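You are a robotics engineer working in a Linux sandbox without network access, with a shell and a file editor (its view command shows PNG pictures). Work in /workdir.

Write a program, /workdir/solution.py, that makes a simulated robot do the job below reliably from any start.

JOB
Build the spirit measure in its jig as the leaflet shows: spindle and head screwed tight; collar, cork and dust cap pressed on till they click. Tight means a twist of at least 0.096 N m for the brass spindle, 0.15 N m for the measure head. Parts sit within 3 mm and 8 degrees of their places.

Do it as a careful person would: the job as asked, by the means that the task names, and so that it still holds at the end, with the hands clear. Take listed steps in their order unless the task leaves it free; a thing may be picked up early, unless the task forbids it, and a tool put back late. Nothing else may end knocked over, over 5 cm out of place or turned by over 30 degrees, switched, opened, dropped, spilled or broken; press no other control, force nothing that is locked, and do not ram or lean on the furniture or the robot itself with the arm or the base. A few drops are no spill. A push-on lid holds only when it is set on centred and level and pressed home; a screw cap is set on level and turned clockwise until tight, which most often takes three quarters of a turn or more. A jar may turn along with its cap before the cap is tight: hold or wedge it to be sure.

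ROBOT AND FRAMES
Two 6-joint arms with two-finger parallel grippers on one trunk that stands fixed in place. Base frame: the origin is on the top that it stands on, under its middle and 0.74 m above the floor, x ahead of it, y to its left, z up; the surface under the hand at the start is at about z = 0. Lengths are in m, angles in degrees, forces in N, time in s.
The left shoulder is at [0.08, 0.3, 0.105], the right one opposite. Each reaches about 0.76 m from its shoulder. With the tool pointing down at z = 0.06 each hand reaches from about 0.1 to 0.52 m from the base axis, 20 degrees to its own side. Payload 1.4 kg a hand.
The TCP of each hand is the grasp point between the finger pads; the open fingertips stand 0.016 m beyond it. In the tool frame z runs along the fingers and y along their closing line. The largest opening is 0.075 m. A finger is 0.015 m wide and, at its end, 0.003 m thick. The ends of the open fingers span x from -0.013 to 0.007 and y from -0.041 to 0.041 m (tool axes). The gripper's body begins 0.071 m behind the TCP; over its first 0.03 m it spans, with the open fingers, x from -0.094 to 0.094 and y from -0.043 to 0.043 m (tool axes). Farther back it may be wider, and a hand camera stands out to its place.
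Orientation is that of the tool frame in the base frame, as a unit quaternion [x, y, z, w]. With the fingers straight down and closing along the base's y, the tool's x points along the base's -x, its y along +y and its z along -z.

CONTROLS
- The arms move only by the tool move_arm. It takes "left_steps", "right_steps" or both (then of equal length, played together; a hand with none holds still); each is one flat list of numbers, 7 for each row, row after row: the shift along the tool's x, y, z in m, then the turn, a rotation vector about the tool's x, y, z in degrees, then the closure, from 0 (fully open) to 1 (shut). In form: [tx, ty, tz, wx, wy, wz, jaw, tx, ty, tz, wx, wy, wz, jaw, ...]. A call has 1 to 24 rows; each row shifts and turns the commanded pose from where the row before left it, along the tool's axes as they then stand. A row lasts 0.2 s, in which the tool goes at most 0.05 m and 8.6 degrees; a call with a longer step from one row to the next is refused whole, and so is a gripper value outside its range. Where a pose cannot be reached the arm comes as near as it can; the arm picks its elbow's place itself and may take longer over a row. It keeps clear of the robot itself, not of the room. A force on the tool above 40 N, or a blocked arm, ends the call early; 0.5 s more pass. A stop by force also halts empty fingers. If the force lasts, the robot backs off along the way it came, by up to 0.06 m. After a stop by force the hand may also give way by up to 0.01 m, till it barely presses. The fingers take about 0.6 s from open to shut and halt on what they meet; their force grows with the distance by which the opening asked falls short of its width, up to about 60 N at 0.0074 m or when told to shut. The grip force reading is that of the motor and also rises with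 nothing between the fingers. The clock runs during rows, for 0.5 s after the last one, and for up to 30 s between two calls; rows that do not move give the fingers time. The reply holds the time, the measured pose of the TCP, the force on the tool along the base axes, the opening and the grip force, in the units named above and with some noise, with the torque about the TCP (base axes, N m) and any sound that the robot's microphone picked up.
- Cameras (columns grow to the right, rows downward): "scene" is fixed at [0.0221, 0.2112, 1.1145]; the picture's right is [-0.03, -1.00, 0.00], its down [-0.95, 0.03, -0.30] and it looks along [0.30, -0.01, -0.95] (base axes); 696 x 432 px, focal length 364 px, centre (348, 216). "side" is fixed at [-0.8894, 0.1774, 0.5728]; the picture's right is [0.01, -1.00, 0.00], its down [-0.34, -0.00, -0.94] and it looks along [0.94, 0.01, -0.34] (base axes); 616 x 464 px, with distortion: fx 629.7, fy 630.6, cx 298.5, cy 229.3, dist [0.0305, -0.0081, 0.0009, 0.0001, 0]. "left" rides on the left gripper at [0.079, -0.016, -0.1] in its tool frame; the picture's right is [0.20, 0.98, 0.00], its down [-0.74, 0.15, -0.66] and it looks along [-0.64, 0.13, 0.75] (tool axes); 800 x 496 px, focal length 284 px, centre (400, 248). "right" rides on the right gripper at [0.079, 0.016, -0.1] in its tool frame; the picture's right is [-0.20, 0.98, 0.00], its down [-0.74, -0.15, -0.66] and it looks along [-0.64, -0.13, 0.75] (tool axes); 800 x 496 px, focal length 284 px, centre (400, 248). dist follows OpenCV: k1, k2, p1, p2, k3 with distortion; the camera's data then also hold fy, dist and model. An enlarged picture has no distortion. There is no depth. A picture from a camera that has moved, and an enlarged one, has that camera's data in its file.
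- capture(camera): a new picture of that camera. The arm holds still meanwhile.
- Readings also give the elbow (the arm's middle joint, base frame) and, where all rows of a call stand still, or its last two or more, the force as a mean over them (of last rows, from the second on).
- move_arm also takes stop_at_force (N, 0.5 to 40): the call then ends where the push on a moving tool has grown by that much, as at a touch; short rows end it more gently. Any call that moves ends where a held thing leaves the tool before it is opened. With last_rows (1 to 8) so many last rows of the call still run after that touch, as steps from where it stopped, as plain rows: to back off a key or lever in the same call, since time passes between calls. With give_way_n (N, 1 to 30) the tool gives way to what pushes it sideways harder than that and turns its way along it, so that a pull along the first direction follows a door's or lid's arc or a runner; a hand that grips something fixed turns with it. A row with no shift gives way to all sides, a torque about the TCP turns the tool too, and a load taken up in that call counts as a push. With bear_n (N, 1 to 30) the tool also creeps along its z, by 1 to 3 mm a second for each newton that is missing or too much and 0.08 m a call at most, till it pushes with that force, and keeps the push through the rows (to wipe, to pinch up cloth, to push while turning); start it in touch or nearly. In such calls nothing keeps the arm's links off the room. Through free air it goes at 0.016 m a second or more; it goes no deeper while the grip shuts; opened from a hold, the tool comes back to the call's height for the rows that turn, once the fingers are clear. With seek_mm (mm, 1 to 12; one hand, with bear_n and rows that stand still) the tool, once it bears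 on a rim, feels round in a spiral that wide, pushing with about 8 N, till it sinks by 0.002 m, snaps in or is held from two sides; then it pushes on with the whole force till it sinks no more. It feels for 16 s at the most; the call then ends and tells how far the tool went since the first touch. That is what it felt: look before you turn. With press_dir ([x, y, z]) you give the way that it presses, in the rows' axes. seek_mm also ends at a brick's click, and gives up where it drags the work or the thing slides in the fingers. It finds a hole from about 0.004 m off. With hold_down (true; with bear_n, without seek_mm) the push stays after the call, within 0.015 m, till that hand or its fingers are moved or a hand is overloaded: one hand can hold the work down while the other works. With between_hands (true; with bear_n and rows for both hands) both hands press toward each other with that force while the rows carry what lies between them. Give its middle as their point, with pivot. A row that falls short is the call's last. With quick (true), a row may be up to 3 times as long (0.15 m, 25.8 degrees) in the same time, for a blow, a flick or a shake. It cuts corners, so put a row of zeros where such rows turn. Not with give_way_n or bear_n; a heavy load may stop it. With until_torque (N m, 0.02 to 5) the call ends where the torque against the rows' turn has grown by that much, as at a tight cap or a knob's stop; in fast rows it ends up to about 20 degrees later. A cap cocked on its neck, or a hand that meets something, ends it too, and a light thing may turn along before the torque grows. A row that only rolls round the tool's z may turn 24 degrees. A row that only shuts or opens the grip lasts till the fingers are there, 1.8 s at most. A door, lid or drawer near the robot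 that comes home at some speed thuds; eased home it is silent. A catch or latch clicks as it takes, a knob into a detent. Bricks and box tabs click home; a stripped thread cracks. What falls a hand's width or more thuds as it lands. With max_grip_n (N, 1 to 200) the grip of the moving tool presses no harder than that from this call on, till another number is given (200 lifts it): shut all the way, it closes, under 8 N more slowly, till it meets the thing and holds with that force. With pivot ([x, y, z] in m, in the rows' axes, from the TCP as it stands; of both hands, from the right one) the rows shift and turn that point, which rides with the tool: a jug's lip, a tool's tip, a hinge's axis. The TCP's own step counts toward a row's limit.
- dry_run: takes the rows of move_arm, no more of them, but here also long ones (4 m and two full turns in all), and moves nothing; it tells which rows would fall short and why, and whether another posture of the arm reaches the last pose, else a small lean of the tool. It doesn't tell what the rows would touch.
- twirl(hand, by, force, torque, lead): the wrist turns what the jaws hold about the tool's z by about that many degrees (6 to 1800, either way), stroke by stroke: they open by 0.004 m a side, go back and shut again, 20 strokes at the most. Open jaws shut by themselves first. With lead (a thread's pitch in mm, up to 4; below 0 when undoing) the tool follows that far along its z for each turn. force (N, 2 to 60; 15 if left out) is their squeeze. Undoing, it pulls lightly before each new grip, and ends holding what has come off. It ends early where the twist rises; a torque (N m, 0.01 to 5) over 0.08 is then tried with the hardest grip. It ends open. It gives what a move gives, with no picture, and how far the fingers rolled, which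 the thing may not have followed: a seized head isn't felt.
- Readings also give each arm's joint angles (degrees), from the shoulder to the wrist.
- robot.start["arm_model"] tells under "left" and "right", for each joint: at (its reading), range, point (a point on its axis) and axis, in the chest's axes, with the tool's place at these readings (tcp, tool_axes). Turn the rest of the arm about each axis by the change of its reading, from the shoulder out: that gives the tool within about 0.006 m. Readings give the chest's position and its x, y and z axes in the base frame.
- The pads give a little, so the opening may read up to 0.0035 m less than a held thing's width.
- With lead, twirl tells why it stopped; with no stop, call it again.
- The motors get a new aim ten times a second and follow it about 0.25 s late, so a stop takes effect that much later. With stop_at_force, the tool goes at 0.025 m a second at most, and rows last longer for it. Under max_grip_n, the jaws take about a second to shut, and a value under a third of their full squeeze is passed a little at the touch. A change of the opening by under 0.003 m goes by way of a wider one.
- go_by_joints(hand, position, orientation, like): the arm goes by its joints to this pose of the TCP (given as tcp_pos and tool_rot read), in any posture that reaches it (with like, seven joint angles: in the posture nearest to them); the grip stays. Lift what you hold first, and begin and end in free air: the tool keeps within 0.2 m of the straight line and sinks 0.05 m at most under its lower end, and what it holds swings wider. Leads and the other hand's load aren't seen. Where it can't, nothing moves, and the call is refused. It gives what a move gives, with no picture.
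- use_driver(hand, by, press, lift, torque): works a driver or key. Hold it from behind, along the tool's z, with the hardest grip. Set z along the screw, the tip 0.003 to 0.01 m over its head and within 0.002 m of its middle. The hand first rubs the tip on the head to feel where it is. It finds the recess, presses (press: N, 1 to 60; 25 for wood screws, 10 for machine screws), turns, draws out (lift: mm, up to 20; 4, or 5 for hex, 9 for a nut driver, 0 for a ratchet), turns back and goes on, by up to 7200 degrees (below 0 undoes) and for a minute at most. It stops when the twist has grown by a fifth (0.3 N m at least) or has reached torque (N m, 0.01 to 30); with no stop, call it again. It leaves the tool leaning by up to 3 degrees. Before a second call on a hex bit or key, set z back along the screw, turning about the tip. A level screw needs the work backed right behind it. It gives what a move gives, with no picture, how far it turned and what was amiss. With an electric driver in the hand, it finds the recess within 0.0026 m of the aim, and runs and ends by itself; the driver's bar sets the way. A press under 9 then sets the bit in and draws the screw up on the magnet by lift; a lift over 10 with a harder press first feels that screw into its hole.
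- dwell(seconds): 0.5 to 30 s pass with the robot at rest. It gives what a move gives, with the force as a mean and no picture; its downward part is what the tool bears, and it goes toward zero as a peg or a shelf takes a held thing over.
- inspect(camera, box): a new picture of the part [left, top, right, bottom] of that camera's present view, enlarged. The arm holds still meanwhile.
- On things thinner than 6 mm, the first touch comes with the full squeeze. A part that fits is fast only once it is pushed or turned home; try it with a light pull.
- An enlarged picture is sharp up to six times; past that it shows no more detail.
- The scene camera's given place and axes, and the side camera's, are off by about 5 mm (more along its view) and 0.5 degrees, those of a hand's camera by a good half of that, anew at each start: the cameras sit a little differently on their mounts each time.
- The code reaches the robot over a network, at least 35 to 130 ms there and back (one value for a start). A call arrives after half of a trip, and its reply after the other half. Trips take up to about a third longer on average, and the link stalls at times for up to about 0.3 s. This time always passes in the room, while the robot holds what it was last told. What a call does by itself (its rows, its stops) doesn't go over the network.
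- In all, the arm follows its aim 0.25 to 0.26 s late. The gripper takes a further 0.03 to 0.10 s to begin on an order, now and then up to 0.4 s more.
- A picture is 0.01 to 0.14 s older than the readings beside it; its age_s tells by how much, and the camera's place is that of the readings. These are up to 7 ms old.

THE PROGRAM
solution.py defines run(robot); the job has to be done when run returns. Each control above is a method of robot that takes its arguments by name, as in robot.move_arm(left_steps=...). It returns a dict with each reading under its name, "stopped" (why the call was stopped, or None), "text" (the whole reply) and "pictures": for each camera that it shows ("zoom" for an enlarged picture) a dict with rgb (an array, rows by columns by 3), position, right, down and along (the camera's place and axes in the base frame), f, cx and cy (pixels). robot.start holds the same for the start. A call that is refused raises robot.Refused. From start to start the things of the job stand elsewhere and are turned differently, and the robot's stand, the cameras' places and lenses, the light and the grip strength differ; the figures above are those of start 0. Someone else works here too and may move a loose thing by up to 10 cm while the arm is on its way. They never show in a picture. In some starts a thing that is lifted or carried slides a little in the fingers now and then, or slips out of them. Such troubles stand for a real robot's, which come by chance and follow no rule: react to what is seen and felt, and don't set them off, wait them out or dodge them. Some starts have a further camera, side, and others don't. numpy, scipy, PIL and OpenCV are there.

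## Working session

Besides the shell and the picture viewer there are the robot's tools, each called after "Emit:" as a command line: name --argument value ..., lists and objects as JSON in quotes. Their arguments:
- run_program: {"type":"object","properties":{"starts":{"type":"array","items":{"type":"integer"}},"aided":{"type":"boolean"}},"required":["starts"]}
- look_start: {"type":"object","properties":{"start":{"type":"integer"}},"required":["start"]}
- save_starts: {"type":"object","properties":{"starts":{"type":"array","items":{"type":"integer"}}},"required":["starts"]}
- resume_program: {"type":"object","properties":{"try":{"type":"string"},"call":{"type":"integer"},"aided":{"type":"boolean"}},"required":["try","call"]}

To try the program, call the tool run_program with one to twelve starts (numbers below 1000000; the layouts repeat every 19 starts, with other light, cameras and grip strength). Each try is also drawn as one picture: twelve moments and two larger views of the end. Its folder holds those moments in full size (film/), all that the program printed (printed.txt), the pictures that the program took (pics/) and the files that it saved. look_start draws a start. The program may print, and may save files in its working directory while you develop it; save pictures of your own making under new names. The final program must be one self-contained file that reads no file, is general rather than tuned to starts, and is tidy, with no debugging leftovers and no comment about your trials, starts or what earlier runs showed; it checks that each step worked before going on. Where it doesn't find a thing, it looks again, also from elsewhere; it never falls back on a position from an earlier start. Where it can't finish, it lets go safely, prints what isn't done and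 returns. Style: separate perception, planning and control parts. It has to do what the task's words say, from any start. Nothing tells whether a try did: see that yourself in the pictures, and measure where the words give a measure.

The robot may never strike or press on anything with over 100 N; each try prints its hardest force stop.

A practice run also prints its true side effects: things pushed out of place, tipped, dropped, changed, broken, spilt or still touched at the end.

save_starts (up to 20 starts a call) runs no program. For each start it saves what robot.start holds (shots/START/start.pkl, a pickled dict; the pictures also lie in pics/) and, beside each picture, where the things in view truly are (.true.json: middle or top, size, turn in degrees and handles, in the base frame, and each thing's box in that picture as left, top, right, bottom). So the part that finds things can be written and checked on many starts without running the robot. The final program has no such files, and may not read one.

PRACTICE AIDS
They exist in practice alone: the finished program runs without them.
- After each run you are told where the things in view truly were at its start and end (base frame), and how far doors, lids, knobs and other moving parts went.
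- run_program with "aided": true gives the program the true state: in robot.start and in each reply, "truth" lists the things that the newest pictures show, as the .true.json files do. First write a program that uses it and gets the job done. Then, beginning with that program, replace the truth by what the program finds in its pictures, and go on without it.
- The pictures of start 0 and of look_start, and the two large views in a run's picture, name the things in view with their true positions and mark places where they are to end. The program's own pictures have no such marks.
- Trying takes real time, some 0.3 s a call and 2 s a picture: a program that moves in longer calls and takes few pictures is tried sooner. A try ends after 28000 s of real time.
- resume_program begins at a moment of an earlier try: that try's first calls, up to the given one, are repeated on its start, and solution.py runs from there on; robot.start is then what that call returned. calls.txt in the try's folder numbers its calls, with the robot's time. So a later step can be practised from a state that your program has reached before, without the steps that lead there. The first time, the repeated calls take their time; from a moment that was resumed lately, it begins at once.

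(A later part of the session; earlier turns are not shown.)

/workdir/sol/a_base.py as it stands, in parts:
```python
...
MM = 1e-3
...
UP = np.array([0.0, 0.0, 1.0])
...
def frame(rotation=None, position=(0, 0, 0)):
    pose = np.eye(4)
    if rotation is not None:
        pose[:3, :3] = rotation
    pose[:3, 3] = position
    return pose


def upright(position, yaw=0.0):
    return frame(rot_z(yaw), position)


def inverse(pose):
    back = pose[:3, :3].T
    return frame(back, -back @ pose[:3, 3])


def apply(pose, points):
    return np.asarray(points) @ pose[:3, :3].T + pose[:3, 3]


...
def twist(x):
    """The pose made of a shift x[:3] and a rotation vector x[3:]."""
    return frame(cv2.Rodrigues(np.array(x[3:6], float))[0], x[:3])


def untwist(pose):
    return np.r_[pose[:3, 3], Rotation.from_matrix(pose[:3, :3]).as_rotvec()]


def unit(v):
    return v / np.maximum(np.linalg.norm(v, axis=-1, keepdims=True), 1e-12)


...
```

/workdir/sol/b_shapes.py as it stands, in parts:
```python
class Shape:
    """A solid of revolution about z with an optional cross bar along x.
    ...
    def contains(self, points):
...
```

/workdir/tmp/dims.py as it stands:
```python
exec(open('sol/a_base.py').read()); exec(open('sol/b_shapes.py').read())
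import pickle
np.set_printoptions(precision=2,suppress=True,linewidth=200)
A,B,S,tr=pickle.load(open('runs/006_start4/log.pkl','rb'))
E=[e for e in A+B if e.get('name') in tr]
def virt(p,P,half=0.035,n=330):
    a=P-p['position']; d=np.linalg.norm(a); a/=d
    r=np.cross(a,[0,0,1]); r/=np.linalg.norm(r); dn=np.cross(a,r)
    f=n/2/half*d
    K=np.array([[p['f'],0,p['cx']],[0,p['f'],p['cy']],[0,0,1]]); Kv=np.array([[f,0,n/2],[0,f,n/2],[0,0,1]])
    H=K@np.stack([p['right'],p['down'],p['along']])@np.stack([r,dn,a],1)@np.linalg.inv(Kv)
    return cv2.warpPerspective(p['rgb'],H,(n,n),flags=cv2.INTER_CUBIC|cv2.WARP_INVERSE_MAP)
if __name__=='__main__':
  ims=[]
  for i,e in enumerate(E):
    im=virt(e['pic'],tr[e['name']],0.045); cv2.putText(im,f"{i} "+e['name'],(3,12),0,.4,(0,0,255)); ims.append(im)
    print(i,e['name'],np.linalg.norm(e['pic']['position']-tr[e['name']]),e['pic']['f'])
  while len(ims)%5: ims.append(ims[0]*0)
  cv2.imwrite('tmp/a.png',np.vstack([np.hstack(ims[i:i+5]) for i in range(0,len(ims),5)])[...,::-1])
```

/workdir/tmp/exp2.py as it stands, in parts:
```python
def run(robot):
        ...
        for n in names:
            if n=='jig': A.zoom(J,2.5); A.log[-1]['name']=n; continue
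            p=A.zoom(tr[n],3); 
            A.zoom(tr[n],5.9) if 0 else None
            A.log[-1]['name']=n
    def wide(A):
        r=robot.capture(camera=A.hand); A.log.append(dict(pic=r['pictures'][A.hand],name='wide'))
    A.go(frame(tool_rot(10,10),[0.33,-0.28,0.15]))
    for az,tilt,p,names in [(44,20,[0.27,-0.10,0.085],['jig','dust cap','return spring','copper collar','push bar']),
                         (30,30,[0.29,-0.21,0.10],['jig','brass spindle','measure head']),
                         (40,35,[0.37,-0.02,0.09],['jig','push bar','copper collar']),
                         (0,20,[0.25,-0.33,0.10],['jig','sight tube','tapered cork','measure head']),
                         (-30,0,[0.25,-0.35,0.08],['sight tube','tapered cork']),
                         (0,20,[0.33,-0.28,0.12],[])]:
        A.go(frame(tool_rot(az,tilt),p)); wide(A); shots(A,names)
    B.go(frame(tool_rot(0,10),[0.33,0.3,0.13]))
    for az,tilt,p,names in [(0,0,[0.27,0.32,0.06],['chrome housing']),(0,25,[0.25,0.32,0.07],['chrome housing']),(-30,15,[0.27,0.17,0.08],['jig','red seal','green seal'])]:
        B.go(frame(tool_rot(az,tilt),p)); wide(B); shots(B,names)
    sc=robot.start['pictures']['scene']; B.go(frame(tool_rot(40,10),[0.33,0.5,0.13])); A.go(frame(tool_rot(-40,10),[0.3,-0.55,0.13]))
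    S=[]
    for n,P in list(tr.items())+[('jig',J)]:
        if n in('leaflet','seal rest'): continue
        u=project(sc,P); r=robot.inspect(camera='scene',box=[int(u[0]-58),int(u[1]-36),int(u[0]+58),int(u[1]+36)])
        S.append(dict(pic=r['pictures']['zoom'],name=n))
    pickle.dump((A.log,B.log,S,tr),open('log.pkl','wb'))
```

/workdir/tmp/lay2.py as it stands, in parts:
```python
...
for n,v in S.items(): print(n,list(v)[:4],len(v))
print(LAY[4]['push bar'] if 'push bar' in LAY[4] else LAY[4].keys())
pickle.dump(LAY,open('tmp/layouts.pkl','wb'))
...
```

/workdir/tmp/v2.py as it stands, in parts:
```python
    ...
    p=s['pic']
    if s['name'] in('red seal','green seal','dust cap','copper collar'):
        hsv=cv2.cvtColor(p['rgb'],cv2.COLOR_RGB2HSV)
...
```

View /workdir/tmp/a.png

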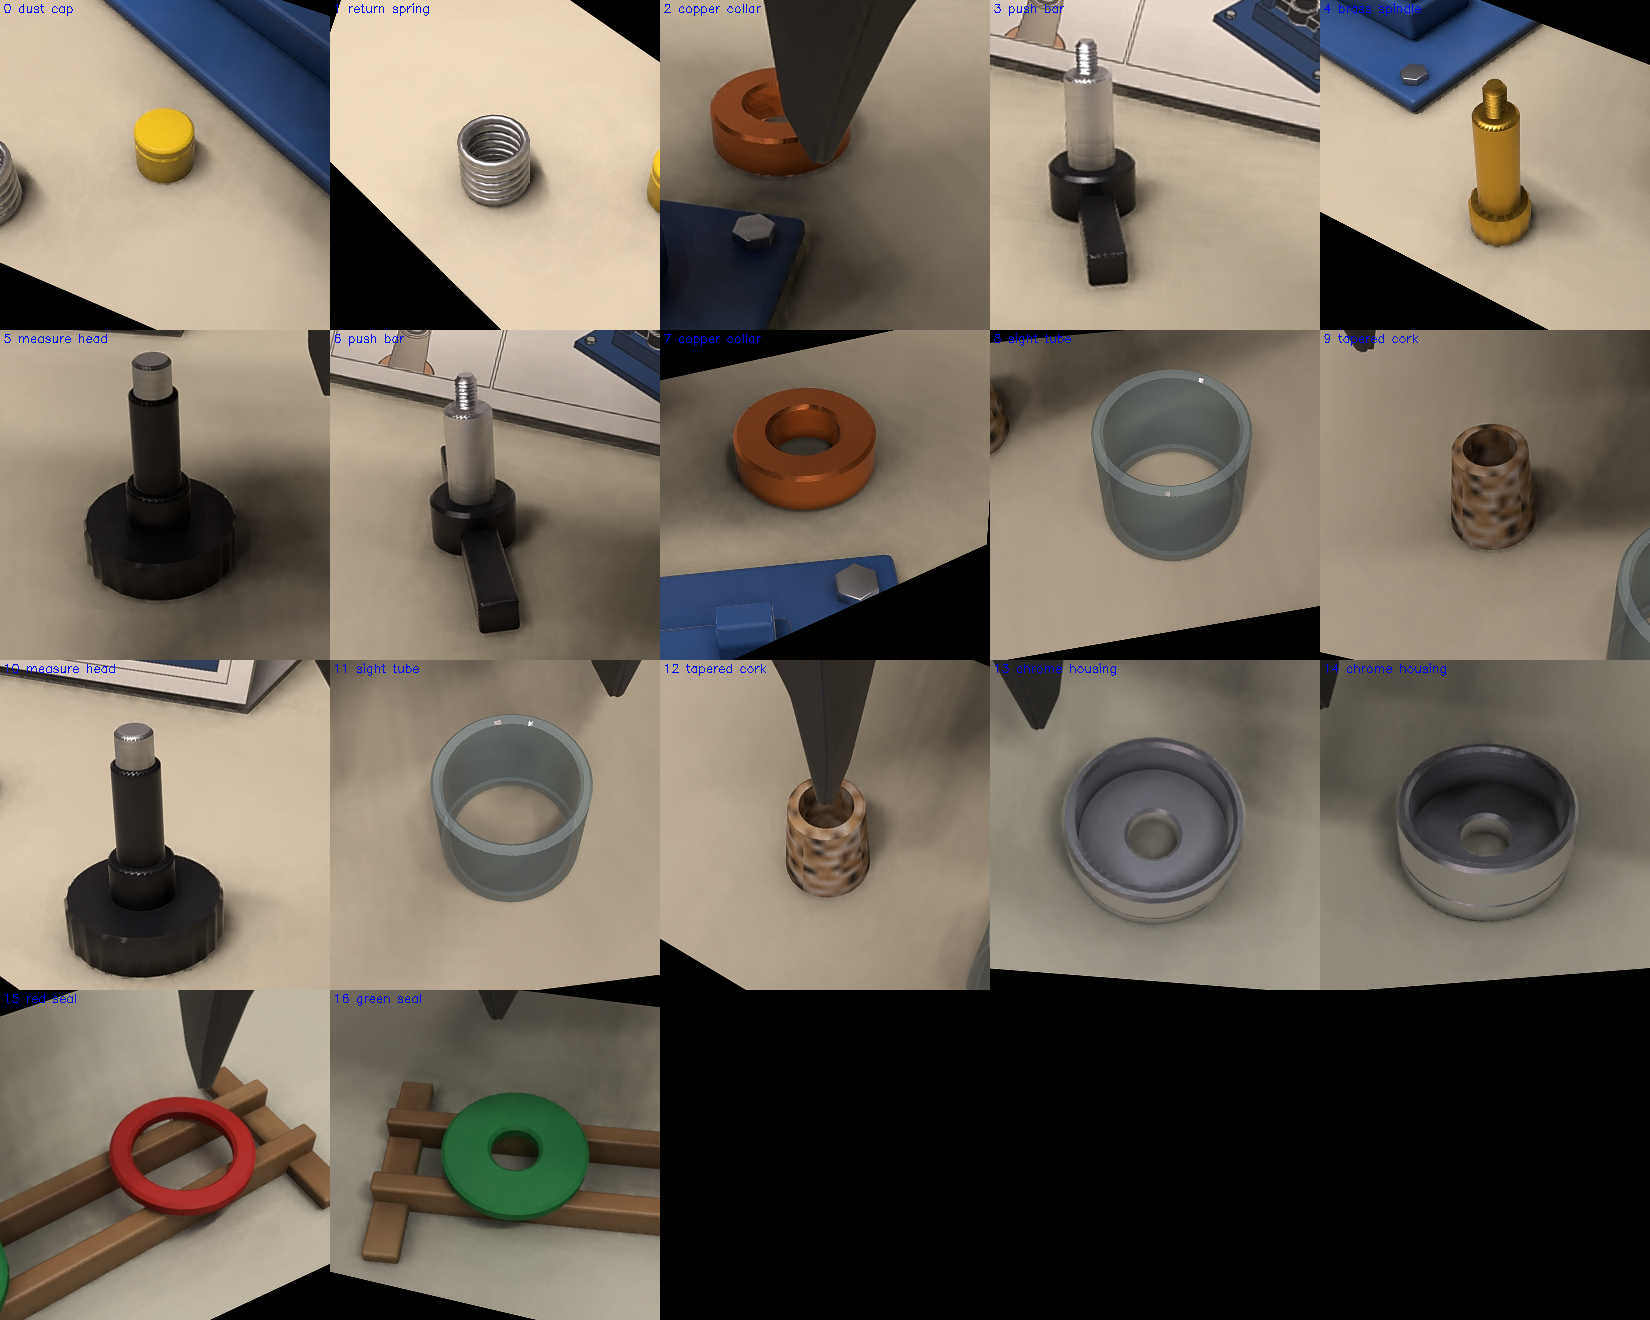

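```bash
cd /workdir; cat > sol/d_edges.py <<'E'

# ======================================================================================
# Perception
# ======================================================================================

def camera_pose(picture):
    u, _, v = np.linalg.svd(np.stack([picture['right'], picture['down'], picture['along']], 1))
    return frame(u @ v, picture['position'])


class View:
    """A picture together with the best known pose of its camera."""

    def __init__(self, picture, pose=None):
        self.rgb = np.asarray(picture['rgb'], np.float32)
        self.focal = picture['f']
        self.centre = np.array([picture['cx'], picture['cy']], float)
        self.size = np.array(self.rgb.shape[1::-1])
        self.pose = camera_pose(picture) if pose is None else pose
        self._tensors = {}

    @property
    def eye(self):
        return self.pose[:3, 3]

    def depths(self, points):
        return (points - self.eye) @ self.pose[:3, 2]

    def pixels(self, points):
        local = (points - self.eye) @ self.pose[:3, :3]
        return local[..., :2] / np.maximum(local[..., 2:], 1e-6) * self.focal + self.centre

    def rays(self, pixels):
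        flat = (pixels - self.centre) / self.focal
        return np.concatenate([flat, np.ones_like(flat[..., :1])], -1) @ self.pose[:3, :3].T

    def on_level(self, pixels, height):
        """Where the rays through the pixels meet the level plane at that height."""
        rays = self.rays(pixels)
        return self.eye + rays * (height - self.eye[2]) / np.minimum(rays[..., 2:], -1e-3)

    def shows(self, pixels, margin=2):
        return ((pixels > margin) & (pixels < self.size - margin)).all(-1)

    def edge_strength(self, pixels, normals, blur):
        """The colour step across lines with the given normals; pixels is (line, sample, 2)."""
        blur = round(max(blur, 0.8), 1)
        if blur not in self._tensors:
            soft = cv2.GaussianBlur(self.rgb, (0, 0), blur)
            gx, gy = (cv2.Sobel(soft, cv2.CV_32F, *d) * blur * 0.3 for d in ((1, 0), (0, 1)))
            self._tensors[blur] = np.dstack([(gx * gx - gy * gy).sum(2), (2 * gx * gy).sum(2)])
        tensor = sample(self._tensors[blur], pixels)
        nx, ny = normals[:, :1], normals[:, 1:]
        return np.sqrt(np.maximum(tensor[..., 0] * (nx * nx - ny * ny) + tensor[..., 1] * 2 * nx * ny, 0))


def sample(image, pixels):
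    """The image's values at an array of (row, column, 2) pixel positions; zero outside it."""
    at = np.clip(pixels - 0.5, -9, 9999).astype(np.float32)
    return cv2.remap(image, at[..., 0], at[..., 1], cv2.INTER_LINEAR)


def unhidden(points, eye, bodies):
    """Which points can be seen from the eye past the bodies, given as (shape, pose) pairs."""
    steps = np.cumsum(np.linspace(0.3 * MM, 1.6 * MM, 120))
    marched = points[:, None] + unit(eye - points)[:, None] * steps[:, None]
    seen = np.ones(len(points), bool)
    for shape, pose in bodies:
        seen[seen] = ~shape.contains(apply(inverse(pose), marched[seen])).any(1)
    return seen


class Outline:
    """The visible contours of a body in a view, and how they move with the body's pose."""

    def __init__(self, view, shape, pose, others):
        points, tangents, outward = shape.outline(apply(inverse(pose), view.eye))
        world = apply(pose, points)
        keep = view.shows(view.pixels(world)) & (view.depths(world) > 0.02)
        keep[keep] = unhidden(world[keep], view.eye, [(shape, pose), *others])
        self.view, self.share = view, keep.mean()
        self.points, self.tangents, self.outward = points[keep], tangents[keep], outward[keep]

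    def at(self, pose):
        """Pixels, outward normals and the pixels' change along these with a twist of the body."""
        view = self.view
        world = apply(pose, self.points)
        pixels = view.pixels(world)
        along = unit(view.pixels(apply(pose, self.points + 0.1 * MM * self.tangents)) - pixels)
        normals = along[:, ::-1] * [-1, 1]
        outward = view.pixels(apply(pose, self.points + 0.1 * MM * self.outward)) - pixels
        normals *= np.where((outward * normals).sum(1) < 0, -1, 1)[:, None]
        slope = np.c_[normals * view.focal, -(normals * (pixels - view.centre)).sum(1)]
        slope = slope / view.depths(world)[:, None] @ view.pose[:3, :3].T @ pose[:3, :3]
        return pixels, normals, np.hstack([slope, np.cross(self.points, slope)])


class Fit:
    """A body's pose, its covariance as a twist, and the share of the outline that lies on edges."""

    def __init__(self, pose, covariance, support, points):
        self.pose, self.covariance, self.support, self.points = pose, covariance, support, points

    @property
    def position(self):
        return self.pose[:3, 3]


def clarity(strength):
    """Edge strength brought to 0..1, so that strong edges do not outvote faint ones."""
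    return strength ** 2 / (strength ** 2 + 14.0 ** 2)


def best_shift(view, pixels, normals, reach, step):
    """The shift in the picture, within reach, that lays the outline on the most edges."""
    line = np.arange(-int(reach / step), int(reach / step) + 1) * step
    shifts = np.stack(np.meshgrid(line, line), -1).reshape(-1, 2)
    strength = view.edge_strength(pixels[:, None] + shifts, normals, 0.7 * step)
    score = np.sqrt(clarity(strength) * np.minimum(strength / 60, 1)).mean(0)
    return shifts[np.argmax(score * (1 - 0.15 * (shifts ** 2).sum(1) / reach ** 2))]


def nearest_edges(view, pixels, normals, reach):
    """For each outline point the offset along its normal to the likeliest edge, and its weight."""
    offsets = np.arange(-np.ceil(reach) - 1, np.ceil(reach) + 1.1, 0.5)
    strength = view.edge_strength(pixels[:, None] + normals[:, None] * offsets[:, None], normals,
                                  1.0 if reach < 6 else 1.5)
    before, at, after = strength[:, :-4], strength[:, 2:-2], strength[:, 4:]
    peak = (at >= strength[:, 1:-3]) & (at > strength[:, 3:-1]) & (at > 4)
    k = np.argmax(peak * np.sqrt(at) * np.exp(-(offsets[2:-2] / reach) ** 2), 1)
    i = np.arange(len(k))
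    before, at, after = before[i, k], at[i, k], after[i, k]
    finer = np.clip(0.5 * (before - after) / np.minimum(before - 2 * at + after, -1e-6), -0.5, 0.5)
    return offsets[2:-2][k] + finer, peak[i, k] * clarity(at)


def fit_outline(view, shape, guess, spread, others=(), search=0.0, start=None):
    """Moves a body from its guessed pose till its outline lies on the picture's edges.

    spread holds the guess's six standard deviations along and about the body's axes; search is
    how far across the line of sight the body may be from the pose where the fit starts.
    """
    prior = np.diag(np.asarray(spread, float) ** -2)
    pose = guess if start is None else start
    scale = view.focal / max(view.depths(pose[:3, 3]), 0.02)
    information, support, outline = prior, 0.0, None
    reaches = ([search] if search else []) + [1.6 * MM, 1.0 * MM, 0.6 * MM, 0.4 * MM, 0.3 * MM]
    for stage, reach in enumerate(reaches):
        if stage < 3:
            outline = Outline(view, shape, pose, others)
        if len(outline.points) < 12:
            return Fit(guess, np.linalg.inv(prior), 0.0, 0)
        pixels, normals, slopes = outline.at(pose)
        if search and stage == 0:
            shift = best_shift(view, pixels, normals, reach * scale, max(1.0, reach * scale / 22, 0.4 * MM * scale))
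            offsets, weights, reach = normals @ shift, np.ones(len(pixels)), 6 * MM * scale
        else:
            reach = max(reach * scale, 2.0)
            offsets, weights = nearest_edges(view, pixels, normals, reach)
        off_guess, step = untwist(inverse(guess) @ pose), np.zeros(6)
        noise = max(0.3, reach / 5) ** 2 * max(1.0, len(pixels) / 25)
        for tolerance in (reach, reach / 2, reach / 3):
            robust = weights / (1 + ((offsets - slopes @ step) / tolerance) ** 2) ** 2 / noise
            information = slopes.T @ (slopes * robust[:, None]) + prior
            step = np.linalg.solve(information, slopes.T @ (robust * offsets) - prior @ off_guess)
        pose = pose @ twist(step)
        support = np.mean(weights * (abs(offsets - slopes @ step) < max(1.0, 0.25 * MM * scale)))
    return Fit(pose, np.linalg.inv(information), support, len(outline.points))

E
cat > tmp/dims2.py <<'E'
exec(open('tmp/dims.py').read().replace("__name__=='__main__'","0")); exec(open('sol/d_edges.py').read())
import sys
def P(m,*pts):
    out=[]
    for p in pts:
        if isinstance(p,str): m=p
        else: out.append((p[0],p[1],m))
    return out
DEF={
'push bar':(lambda d:Shape(P('black',(0,0),(11.2,0),(12,.8),(12,d['h']-.8),(11.2,d['h']),'steel',(d['r'],d['h']),(d['r'],d['s']-d['c']),(d['r']-d['c'],d['s']),(d['t'],d['s']),(d['t'],48.2),(d['t']-.8,49),(0,49)),(d['L'],d['w'],d['b0'],d['b1'])),dict(h=13,r=6.5,s=39,c=.8,t=3,L=46,w=4.5,b0=1,b1=8)),
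'return spring':(lambda d:Shape(P('steel',(d['i']+.6,0),(8.9,0),(9.5,.6),(9.5,17.4),(8.9,18),(d['i']+.6,18),(d['i'],17.4),(d['i'],.6))),dict(i=7.3)),
'chrome housing':(lambda d:Shape(P('chrome',(d['o'],0),(23.2,0),(24,.8),(24,21-d['c']),(24-d['c'],21),(d['i']+d['e'],21),(d['i'],21-d['e']),(d['i'],d['f']),(d['o'],d['f']))),dict(o=7.3,i=21,f=6,c=.8,e=.8)),
'brass spindle':(lambda d:Shape(P('brass',(0,0),(8.2,0),(9,.8),(9,d['h']-.8),(8.2,d['h']),(d['r'],d['h']),(d['r'],d['s']-d['c']),(d['r']-d['c'],d['s']),(d['t'],d['s']),(d['t'],52.2),(d['t']-.8,53),(0,53))),dict(h=10,r=6.5,s=44,c=.8,t=3)),
'red seal':(lambda d:Shape(P('red',(d['i']+d['e'],0),(20-d['c'],0),(20,d['c']),(20,5-d['c']),(20-d['c'],5),(d['i']+d['e'],5),(d['i'],5-d['e']),(d['i'],d['e']))),dict(i=14,c=.8,e=.8)),
'green seal':(lambda d:Shape(P('green',(d['i']+d['e'],0),(20-d['c'],0),(20,d['c']),(20,5-d['c']),(20-d['c'],5),(d['i']+d['e'],5),(d['i'],5-d['e']),(d['i'],d['e']))),dict(i=7,c=.8,e=.8)),
'sight tube':(lambda d:Shape(P('glass',(d['i']+d['e'],0),(20-d['c'],0),(20,d['c']),(20,34-d['c']),(20-d['c'],34),(d['i']+d['e'],34),(d['i'],34-d['e']),(d['i'],d['e']))),dict(i=17.5,c=.4,e=.4)),
'measure head':(lambda d:Shape(P('black',(0,0),(21.2,0),(22,.8),(22,d['h']-.8),(21.2,d['h']),(d['b'],d['h']),(d['b'],d['k']-.8),(d['b']-.8,d['k']),(d['r'],d['k']),(d['r'],d['s']-.6),(d['r']-.6,d['s']),'steel',(d['t'],d['s']),(d['t'],62-d['c']),(d['t']-d['c'],62),(0,62))),dict(h=13,b=9,k=24,r=6.75,s=52,t=5.5,c=.8)),
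'copper collar':(lambda d:Shape(P('copper',(d['i']+d['e'],0),(19-d['c'],0),(19,d['c']),(19,12-d['c']),(19-d['c'],12),(d['i']+d['e'],12),(d['i'],12-d['e']),(d['i'],d['e']))),dict(i=9.5,c=1.2,e=.8)),
'tapered cork':(lambda d:Shape(P('cork',(d['i'],0),(12-d['c'],0),(12,d['c']),(d['t'],28-d['c']),(d['t']-d['c'],28),(d['i']+d['e'],28),(d['i'],28-d['e']))),dict(i=7,t=10,c=.6,e=.4)),
'dust cap':(lambda d:Shape(P('yellow',(0,0),(8-d['e'],0),(8,d['e']),(8,14-d['c']),(8-d['c'],14),(0,14))),dict(c=.8,e=.6)),
}
CEN={0:(165,146),1:(164,160),4:(180,170),5:(160,160),6:(150,170),3:(104,140),7:(145,120),8:(182,135),9:(172,155),10:(150,195),11:(182,148),12:(167,176),13:(164,170),14:(166,170),15:(182,166),16:(186,166)}
def overlay(view,shape,pose,others=(),half=0.035,n=540):
    P0=apply(pose,[0,0,shape.height/2]); a=P0-view.eye; d=np.linalg.norm(a); a/=d
    r=unit(np.cross(a,[0,0,1])); dn=np.cross(a,r); f=n/2/half*d
    K=np.array([[view.focal,0,view.centre[0]-.5],[0,view.focal,view.centre[1]-.5],[0,0,1]]); Kv=np.array([[f,0,n/2],[0,f,n/2],[0,0,1]])
    H=K@view.pose[:3,:3].T@np.stack([r,dn,a],1)@np.linalg.inv(Kv)
    im=cv2.warpPerspective(view.rgb,H,(n,n),flags=cv2.INTER_CUBIC|cv2.WARP_INVERSE_MAP).clip(0,255).astype(np.uint8)
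    o=Outline(view,shape,pose,others); L=(apply(pose,o.points)-view.eye)@np.stack([r,dn,a],1)
    for q in L[:,:2]/L[:,2:]*f+n/2: cv2.circle(im,tuple(int(v*16) for v in q),14,(0,255,255),-1,cv2.LINE_AA,4)
    return im
if __name__=='__main__':
  ims=[]
  for name,(mk,d0) in DEF.items():
    d=dict(d0); obs=[]
    for i,e in enumerate(E):
        if e['name']!=name or i not in CEN: continue
        v=View(e['pic']); c=tr[name]; a=c-v.eye; r=unit(np.cross(a,UP)); dn=unit(np.cross(a,r))
        c=c+(r*(CEN[i][0]-165)+dn*(CEN[i][1]-165))*0.045/165; sh=mk(d)
        best=None
        for k in (.94,1,1.06):
            g=upright(v.eye+(c-v.eye)*k-UP*sh.height/2,np.radians(-139))
            f=fit_outline(v,sh,g,[.02,.02,.02,.05,.05,.05],search=.006); f=fit_outline(v,sh,g,[.02,.02,.02,.05,.05,.05],start=f.pose)
            if best is None or f.support>best.support: best=f
        obs.append([v,best.pose,best.support])
    keys=list(d)
    for it in range(4):
        # Gauss-Newton on the dimensions by distance to measured edge points
        sh=mk(d); rows=[];rhs=[];n=len(obs)
        for j,(v,pose,_) in enumerate(obs):
            px,nm,sl=Outline(v,sh,pose,()).at(pose); off,w=nearest_edges(v,px,nm,4 if it<2 else 2.5); w=w/(1+(off/1.5)**2)
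            Jd=[]
            for k in keys:
                p2,n2,_=Outline(v,mk({**d,k:d[k]+.1}),pose,()).at(pose)
                D=np.linalg.norm(px[:,None]-p2,axis=2)+5*(1-nm@n2.T); m=D.argmin(1); dd=((p2[m]-px)*unit(nm+n2[m])).sum(1)/.1
                Jd.append(np.where((D.min(1)<4)&(abs(dd)<12),dd,0))
            Jp=np.zeros((len(px),6*n)); Jp[:,6*j:6*j+6]=sl
            rows.append(np.c_[Jp,np.array(Jd).T]*np.sqrt(w)[:,None]); rhs.append(off*np.sqrt(w))
        Jm=np.vstack(rows); pr=np.r_[np.tile([50,50,50,30,30,30],n),np.ones(len(keys))*2.]
        x=np.linalg.solve(Jm.T@Jm+np.diag(pr**2),Jm.T@np.concatenate(rhs))
        for j in range(n): obs[j][1]=obs[j][1]@twist(x[6*j:6*j+6])
        for k,dx in zip(keys,x[6*n:]): d[k]=max(.1,d[k]+dx)
    print(name,{k:round(float(v),2) for k,v in d.items()},[round(o[2],2) for o in obs],[round(fit_outline(v,mk(d),p,[.02,.02,.02,.05,.05,.05]).support,2) for v,p,_ in obs])
    ims.append(overlay(obs[-1][0],mk(d),obs[-1][1],half=max(.018,mk(d).radius*1.3,mk(d).height*.62),n=480))
  while len(ims)%4: ims.append(ims[0]*0)
  cv2.imwrite('tmp/a.png',np.vstack([np.hstack(ims[i:i+4]) for i in range(0,len(ims),4)])[...,::-1])
E
rm -f tmp/a.png; time python tmp/dims2.py
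```

```text
push bar {'h': 13.86, 'r': 6.54, 's': 39.97, 'c': 0.44, 't': 2.83, 'L': 46.65, 'w': 5.22, 'b0': 0.1, 'b1': 8.06} [np.float64(0.61), np.float64(0.23)] [np.float64(0.8), np.float64(0.3)]
return spring {'i': 7.19} [np.float64(0.84)] [np.float64(0.84)]
chrome housing {'o': 7.5, 'i': 21.13, 'f': 7.5, 'c': 0.84, 'e': 0.58} [np.float64(0.54), np.float64(0.51)] [np.float64(0.56), np.float64(0.53)]
brass spindle {'h': 9.94, 'r': 6.1, 's': 44.19, 'c': 0.82, 't': 2.97} [np.float64(0.69)] [np.float64(0.83)]
red seal {'i': 14.08, 'c': 0.53, 'e': 1.37} [np.float64(0.69)] [np.float64(0.79)]
green seal {'i': 6.67, 'c': 0.95, 'e': 0.99} [np.float64(0.72)] [np.float64(0.77)]
sight tube {'i': 17.71, 'c': 0.76, 'e': 0.1} [np.float64(0.79), np.float64(0.8)] [np.float64(0.88), np.float64(0.84)]
measure head {'h': 12.0, 'b': 9.16, 'k': 24.57, 'r': 6.43, 's': 52.4, 't': 4.97, 'c': 0.1} [np.float64(0.52), np.float64(0.61)] [np.float64(0.68), np.float64(0.79)]
copper collar {'i': 9.64, 'c': 1.02, 'e': 0.86} [np.float64(0.75)] [np.float64(0.75)]
tapered cork {'i': 7.06, 't': 9.94, 'c': 0.65, 'e': 0.1} [np.float64(0.84), np.float64(0.84)] [np.float64(0.84), np.float64(0.84)]
dust cap {'c': 0.79, 'e': 0.59} [np.float64(0.91)] [np.float64(0.89)]
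real	0m4.551s
user	0m4.507s
sys	0m0.202s
```

View /workdir/tmp/a.png

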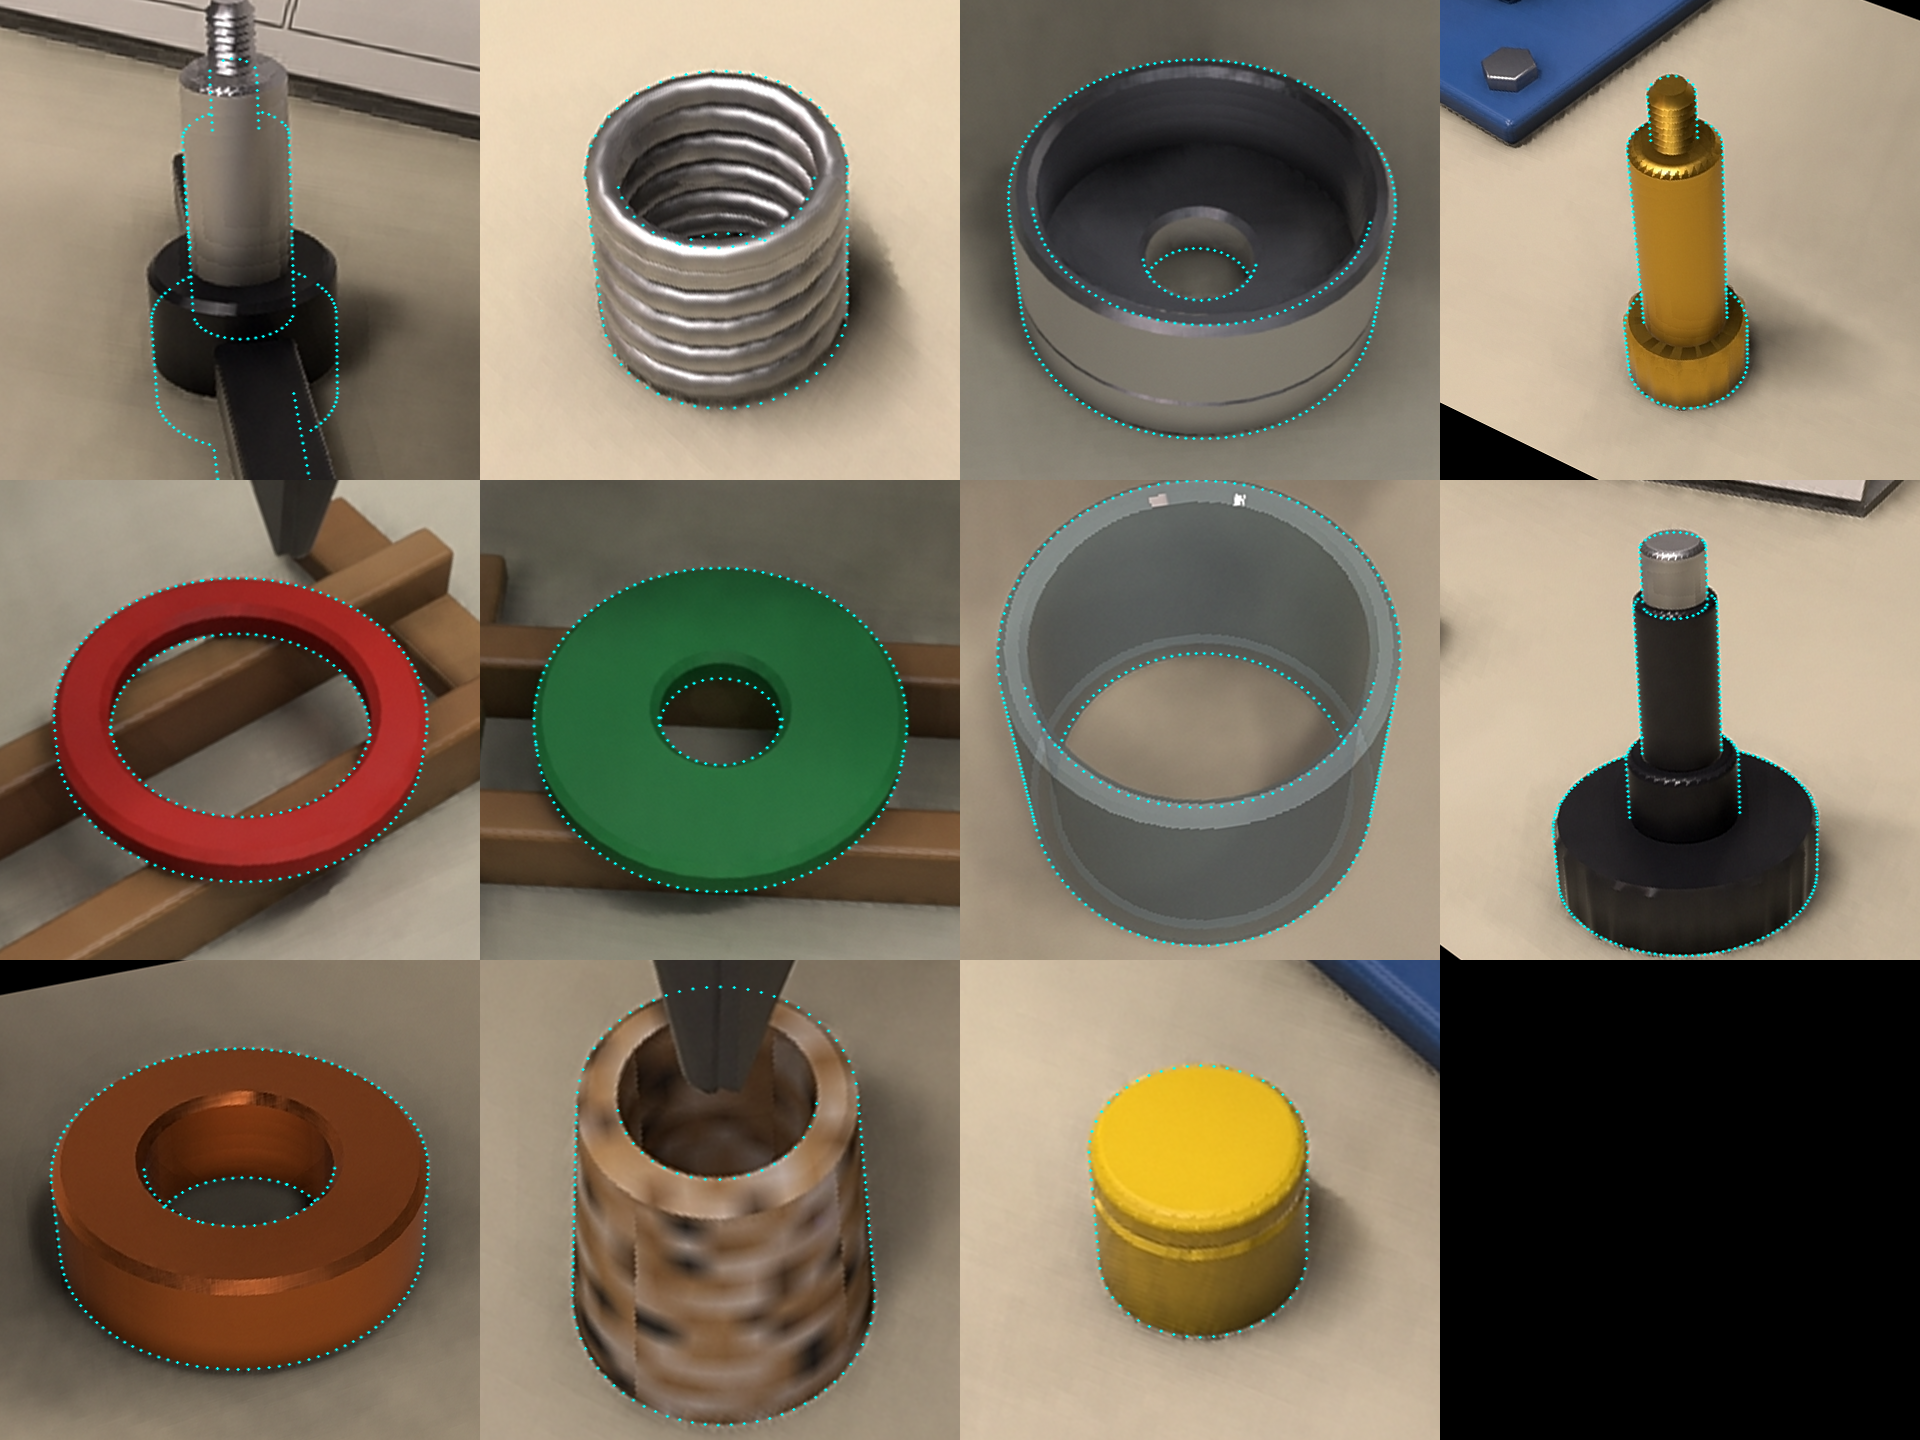

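```bash
cd /workdir; cat tmp/grid.py; python tmp/grid.py tmp/a.png 4 0.7 $(for s in 0 1 2 3 4 5 6 7 8 9 10 11 12 13 14 15 16 17 18 19; do echo shots/$s/pics/000_scene.png; done); python - <<'E'
import pickle,numpy as np
L=pickle.load(open('/workdir/tmp/layouts.pkl','rb'))
for k,d in L.items(): print(k,d.get('leaflet',{}).get('centre'),d.get('leaflet',{}).get('yaw'),d['seal rest']['centre'],d['seal rest']['yaw'],d['push bar']['yaw'])
E
```

```text
#!/usr/bin/env python3
# usage: grid.py out cols scale files...
import sys, cv2, numpy as np, os
out, cols, sc = sys.argv[1], int(sys.argv[2]), float(sys.argv[3])
ims=[]
for f in sys.argv[4:]:
    im=cv2.imread(f)
    im=cv2.resize(im,None,fx=sc,fy=sc,interpolation=cv2.INTER_AREA if sc<1 else cv2.INTER_CUBIC)
    cv2.putText(im,os.path.basename(f)[:-4],(4,14),0,0.45,(0,255,255),1)
    ims.append(im)
H=max(i.shape[0] for i in ims); W=max(i.shape[1] for i in ims)
rows=(len(ims)+cols-1)//cols
g=np.zeros((rows*H,cols*W,3),np.uint8)
for k,i in enumerate(ims): g[k//cols*H:k//cols*H+i.shape[0],k%cols*W:k%cols*W+i.shape[1]]=i
cv2.imwrite(out,g)
0 [0.684, 0.025, 0.133] -138.0 [0.634, 0.244, 0.006] -158.0 127.0
1 [0.6, -0.015, 0.133] -43.0 [0.15, -0.09, 0.006] -49.0 -164.0
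2 [0.668, -0.014, 0.133] -48.0 [0.184, 0.011, 0.006] -71.0 -93.0
3 [0.629, -0.102, 0.133] -96.0 [0.321, 0.192, 0.006] -73.0 100.0
4 [0.6, 0.031, 0.133] -92.0 [0.271, 0.167, 0.006] -98.0 -139.0
5 [0.558, -0.25, 0.133] -84.0 [0.209, -0.088, 0.006] -55.0 100.0
6 [0.676, -0.049, 0.133] -37.0 [0.316, 0.078, 0.006] -16.0 154.0
7 [0.553, 0.125, 0.133] -51.0 [0.226, 0.077, 0.006] -38.0 -74.0
8 [0.604, -0.114, 0.133] -88.0 [0.4, 0.165, 0.006] -92.0 139.0
9 [0.5, 0.176, 0.133] -44.0 [0.165, 0.154, 0.006] -48.0 155.0
10 [0.625, -0.06, 0.133] -89.0 [0.345, 0.13, 0.006] -88.0 -73.0
11 [0.613, -0.026, 0.133] -139.0 [0.492, 0.379, 0.006] -113.0 108.0
12 [0.62, 0.088, 0.133] -52.0 [0.143, 0.055, 0.006] -13.0 -174.0
13 [0.603, -0.136, 0.133] -101.0 [0.403, 0.071, 0.006] -87.0 -122.0
14 [0.635, 0.069, 0.133] -129.0 [0.626, 0.308, 0.006] -133.0 -78.0
15 [0.542, 0.308, 0.133] -12.0 [0.176, -0.033, 0.006] 3.0 146.0
16 None None [0.354, 0.588, 0.006] -99.0 104.0
17 [0.632, 0.048, 0.133] -123.0 [0.56, 0.394, 0.006] -122.0 5.0
18 [0.565, -0.11, 0.133] -130.0 [0.499, 0.328, 0.006] -101.0 -41.0
```

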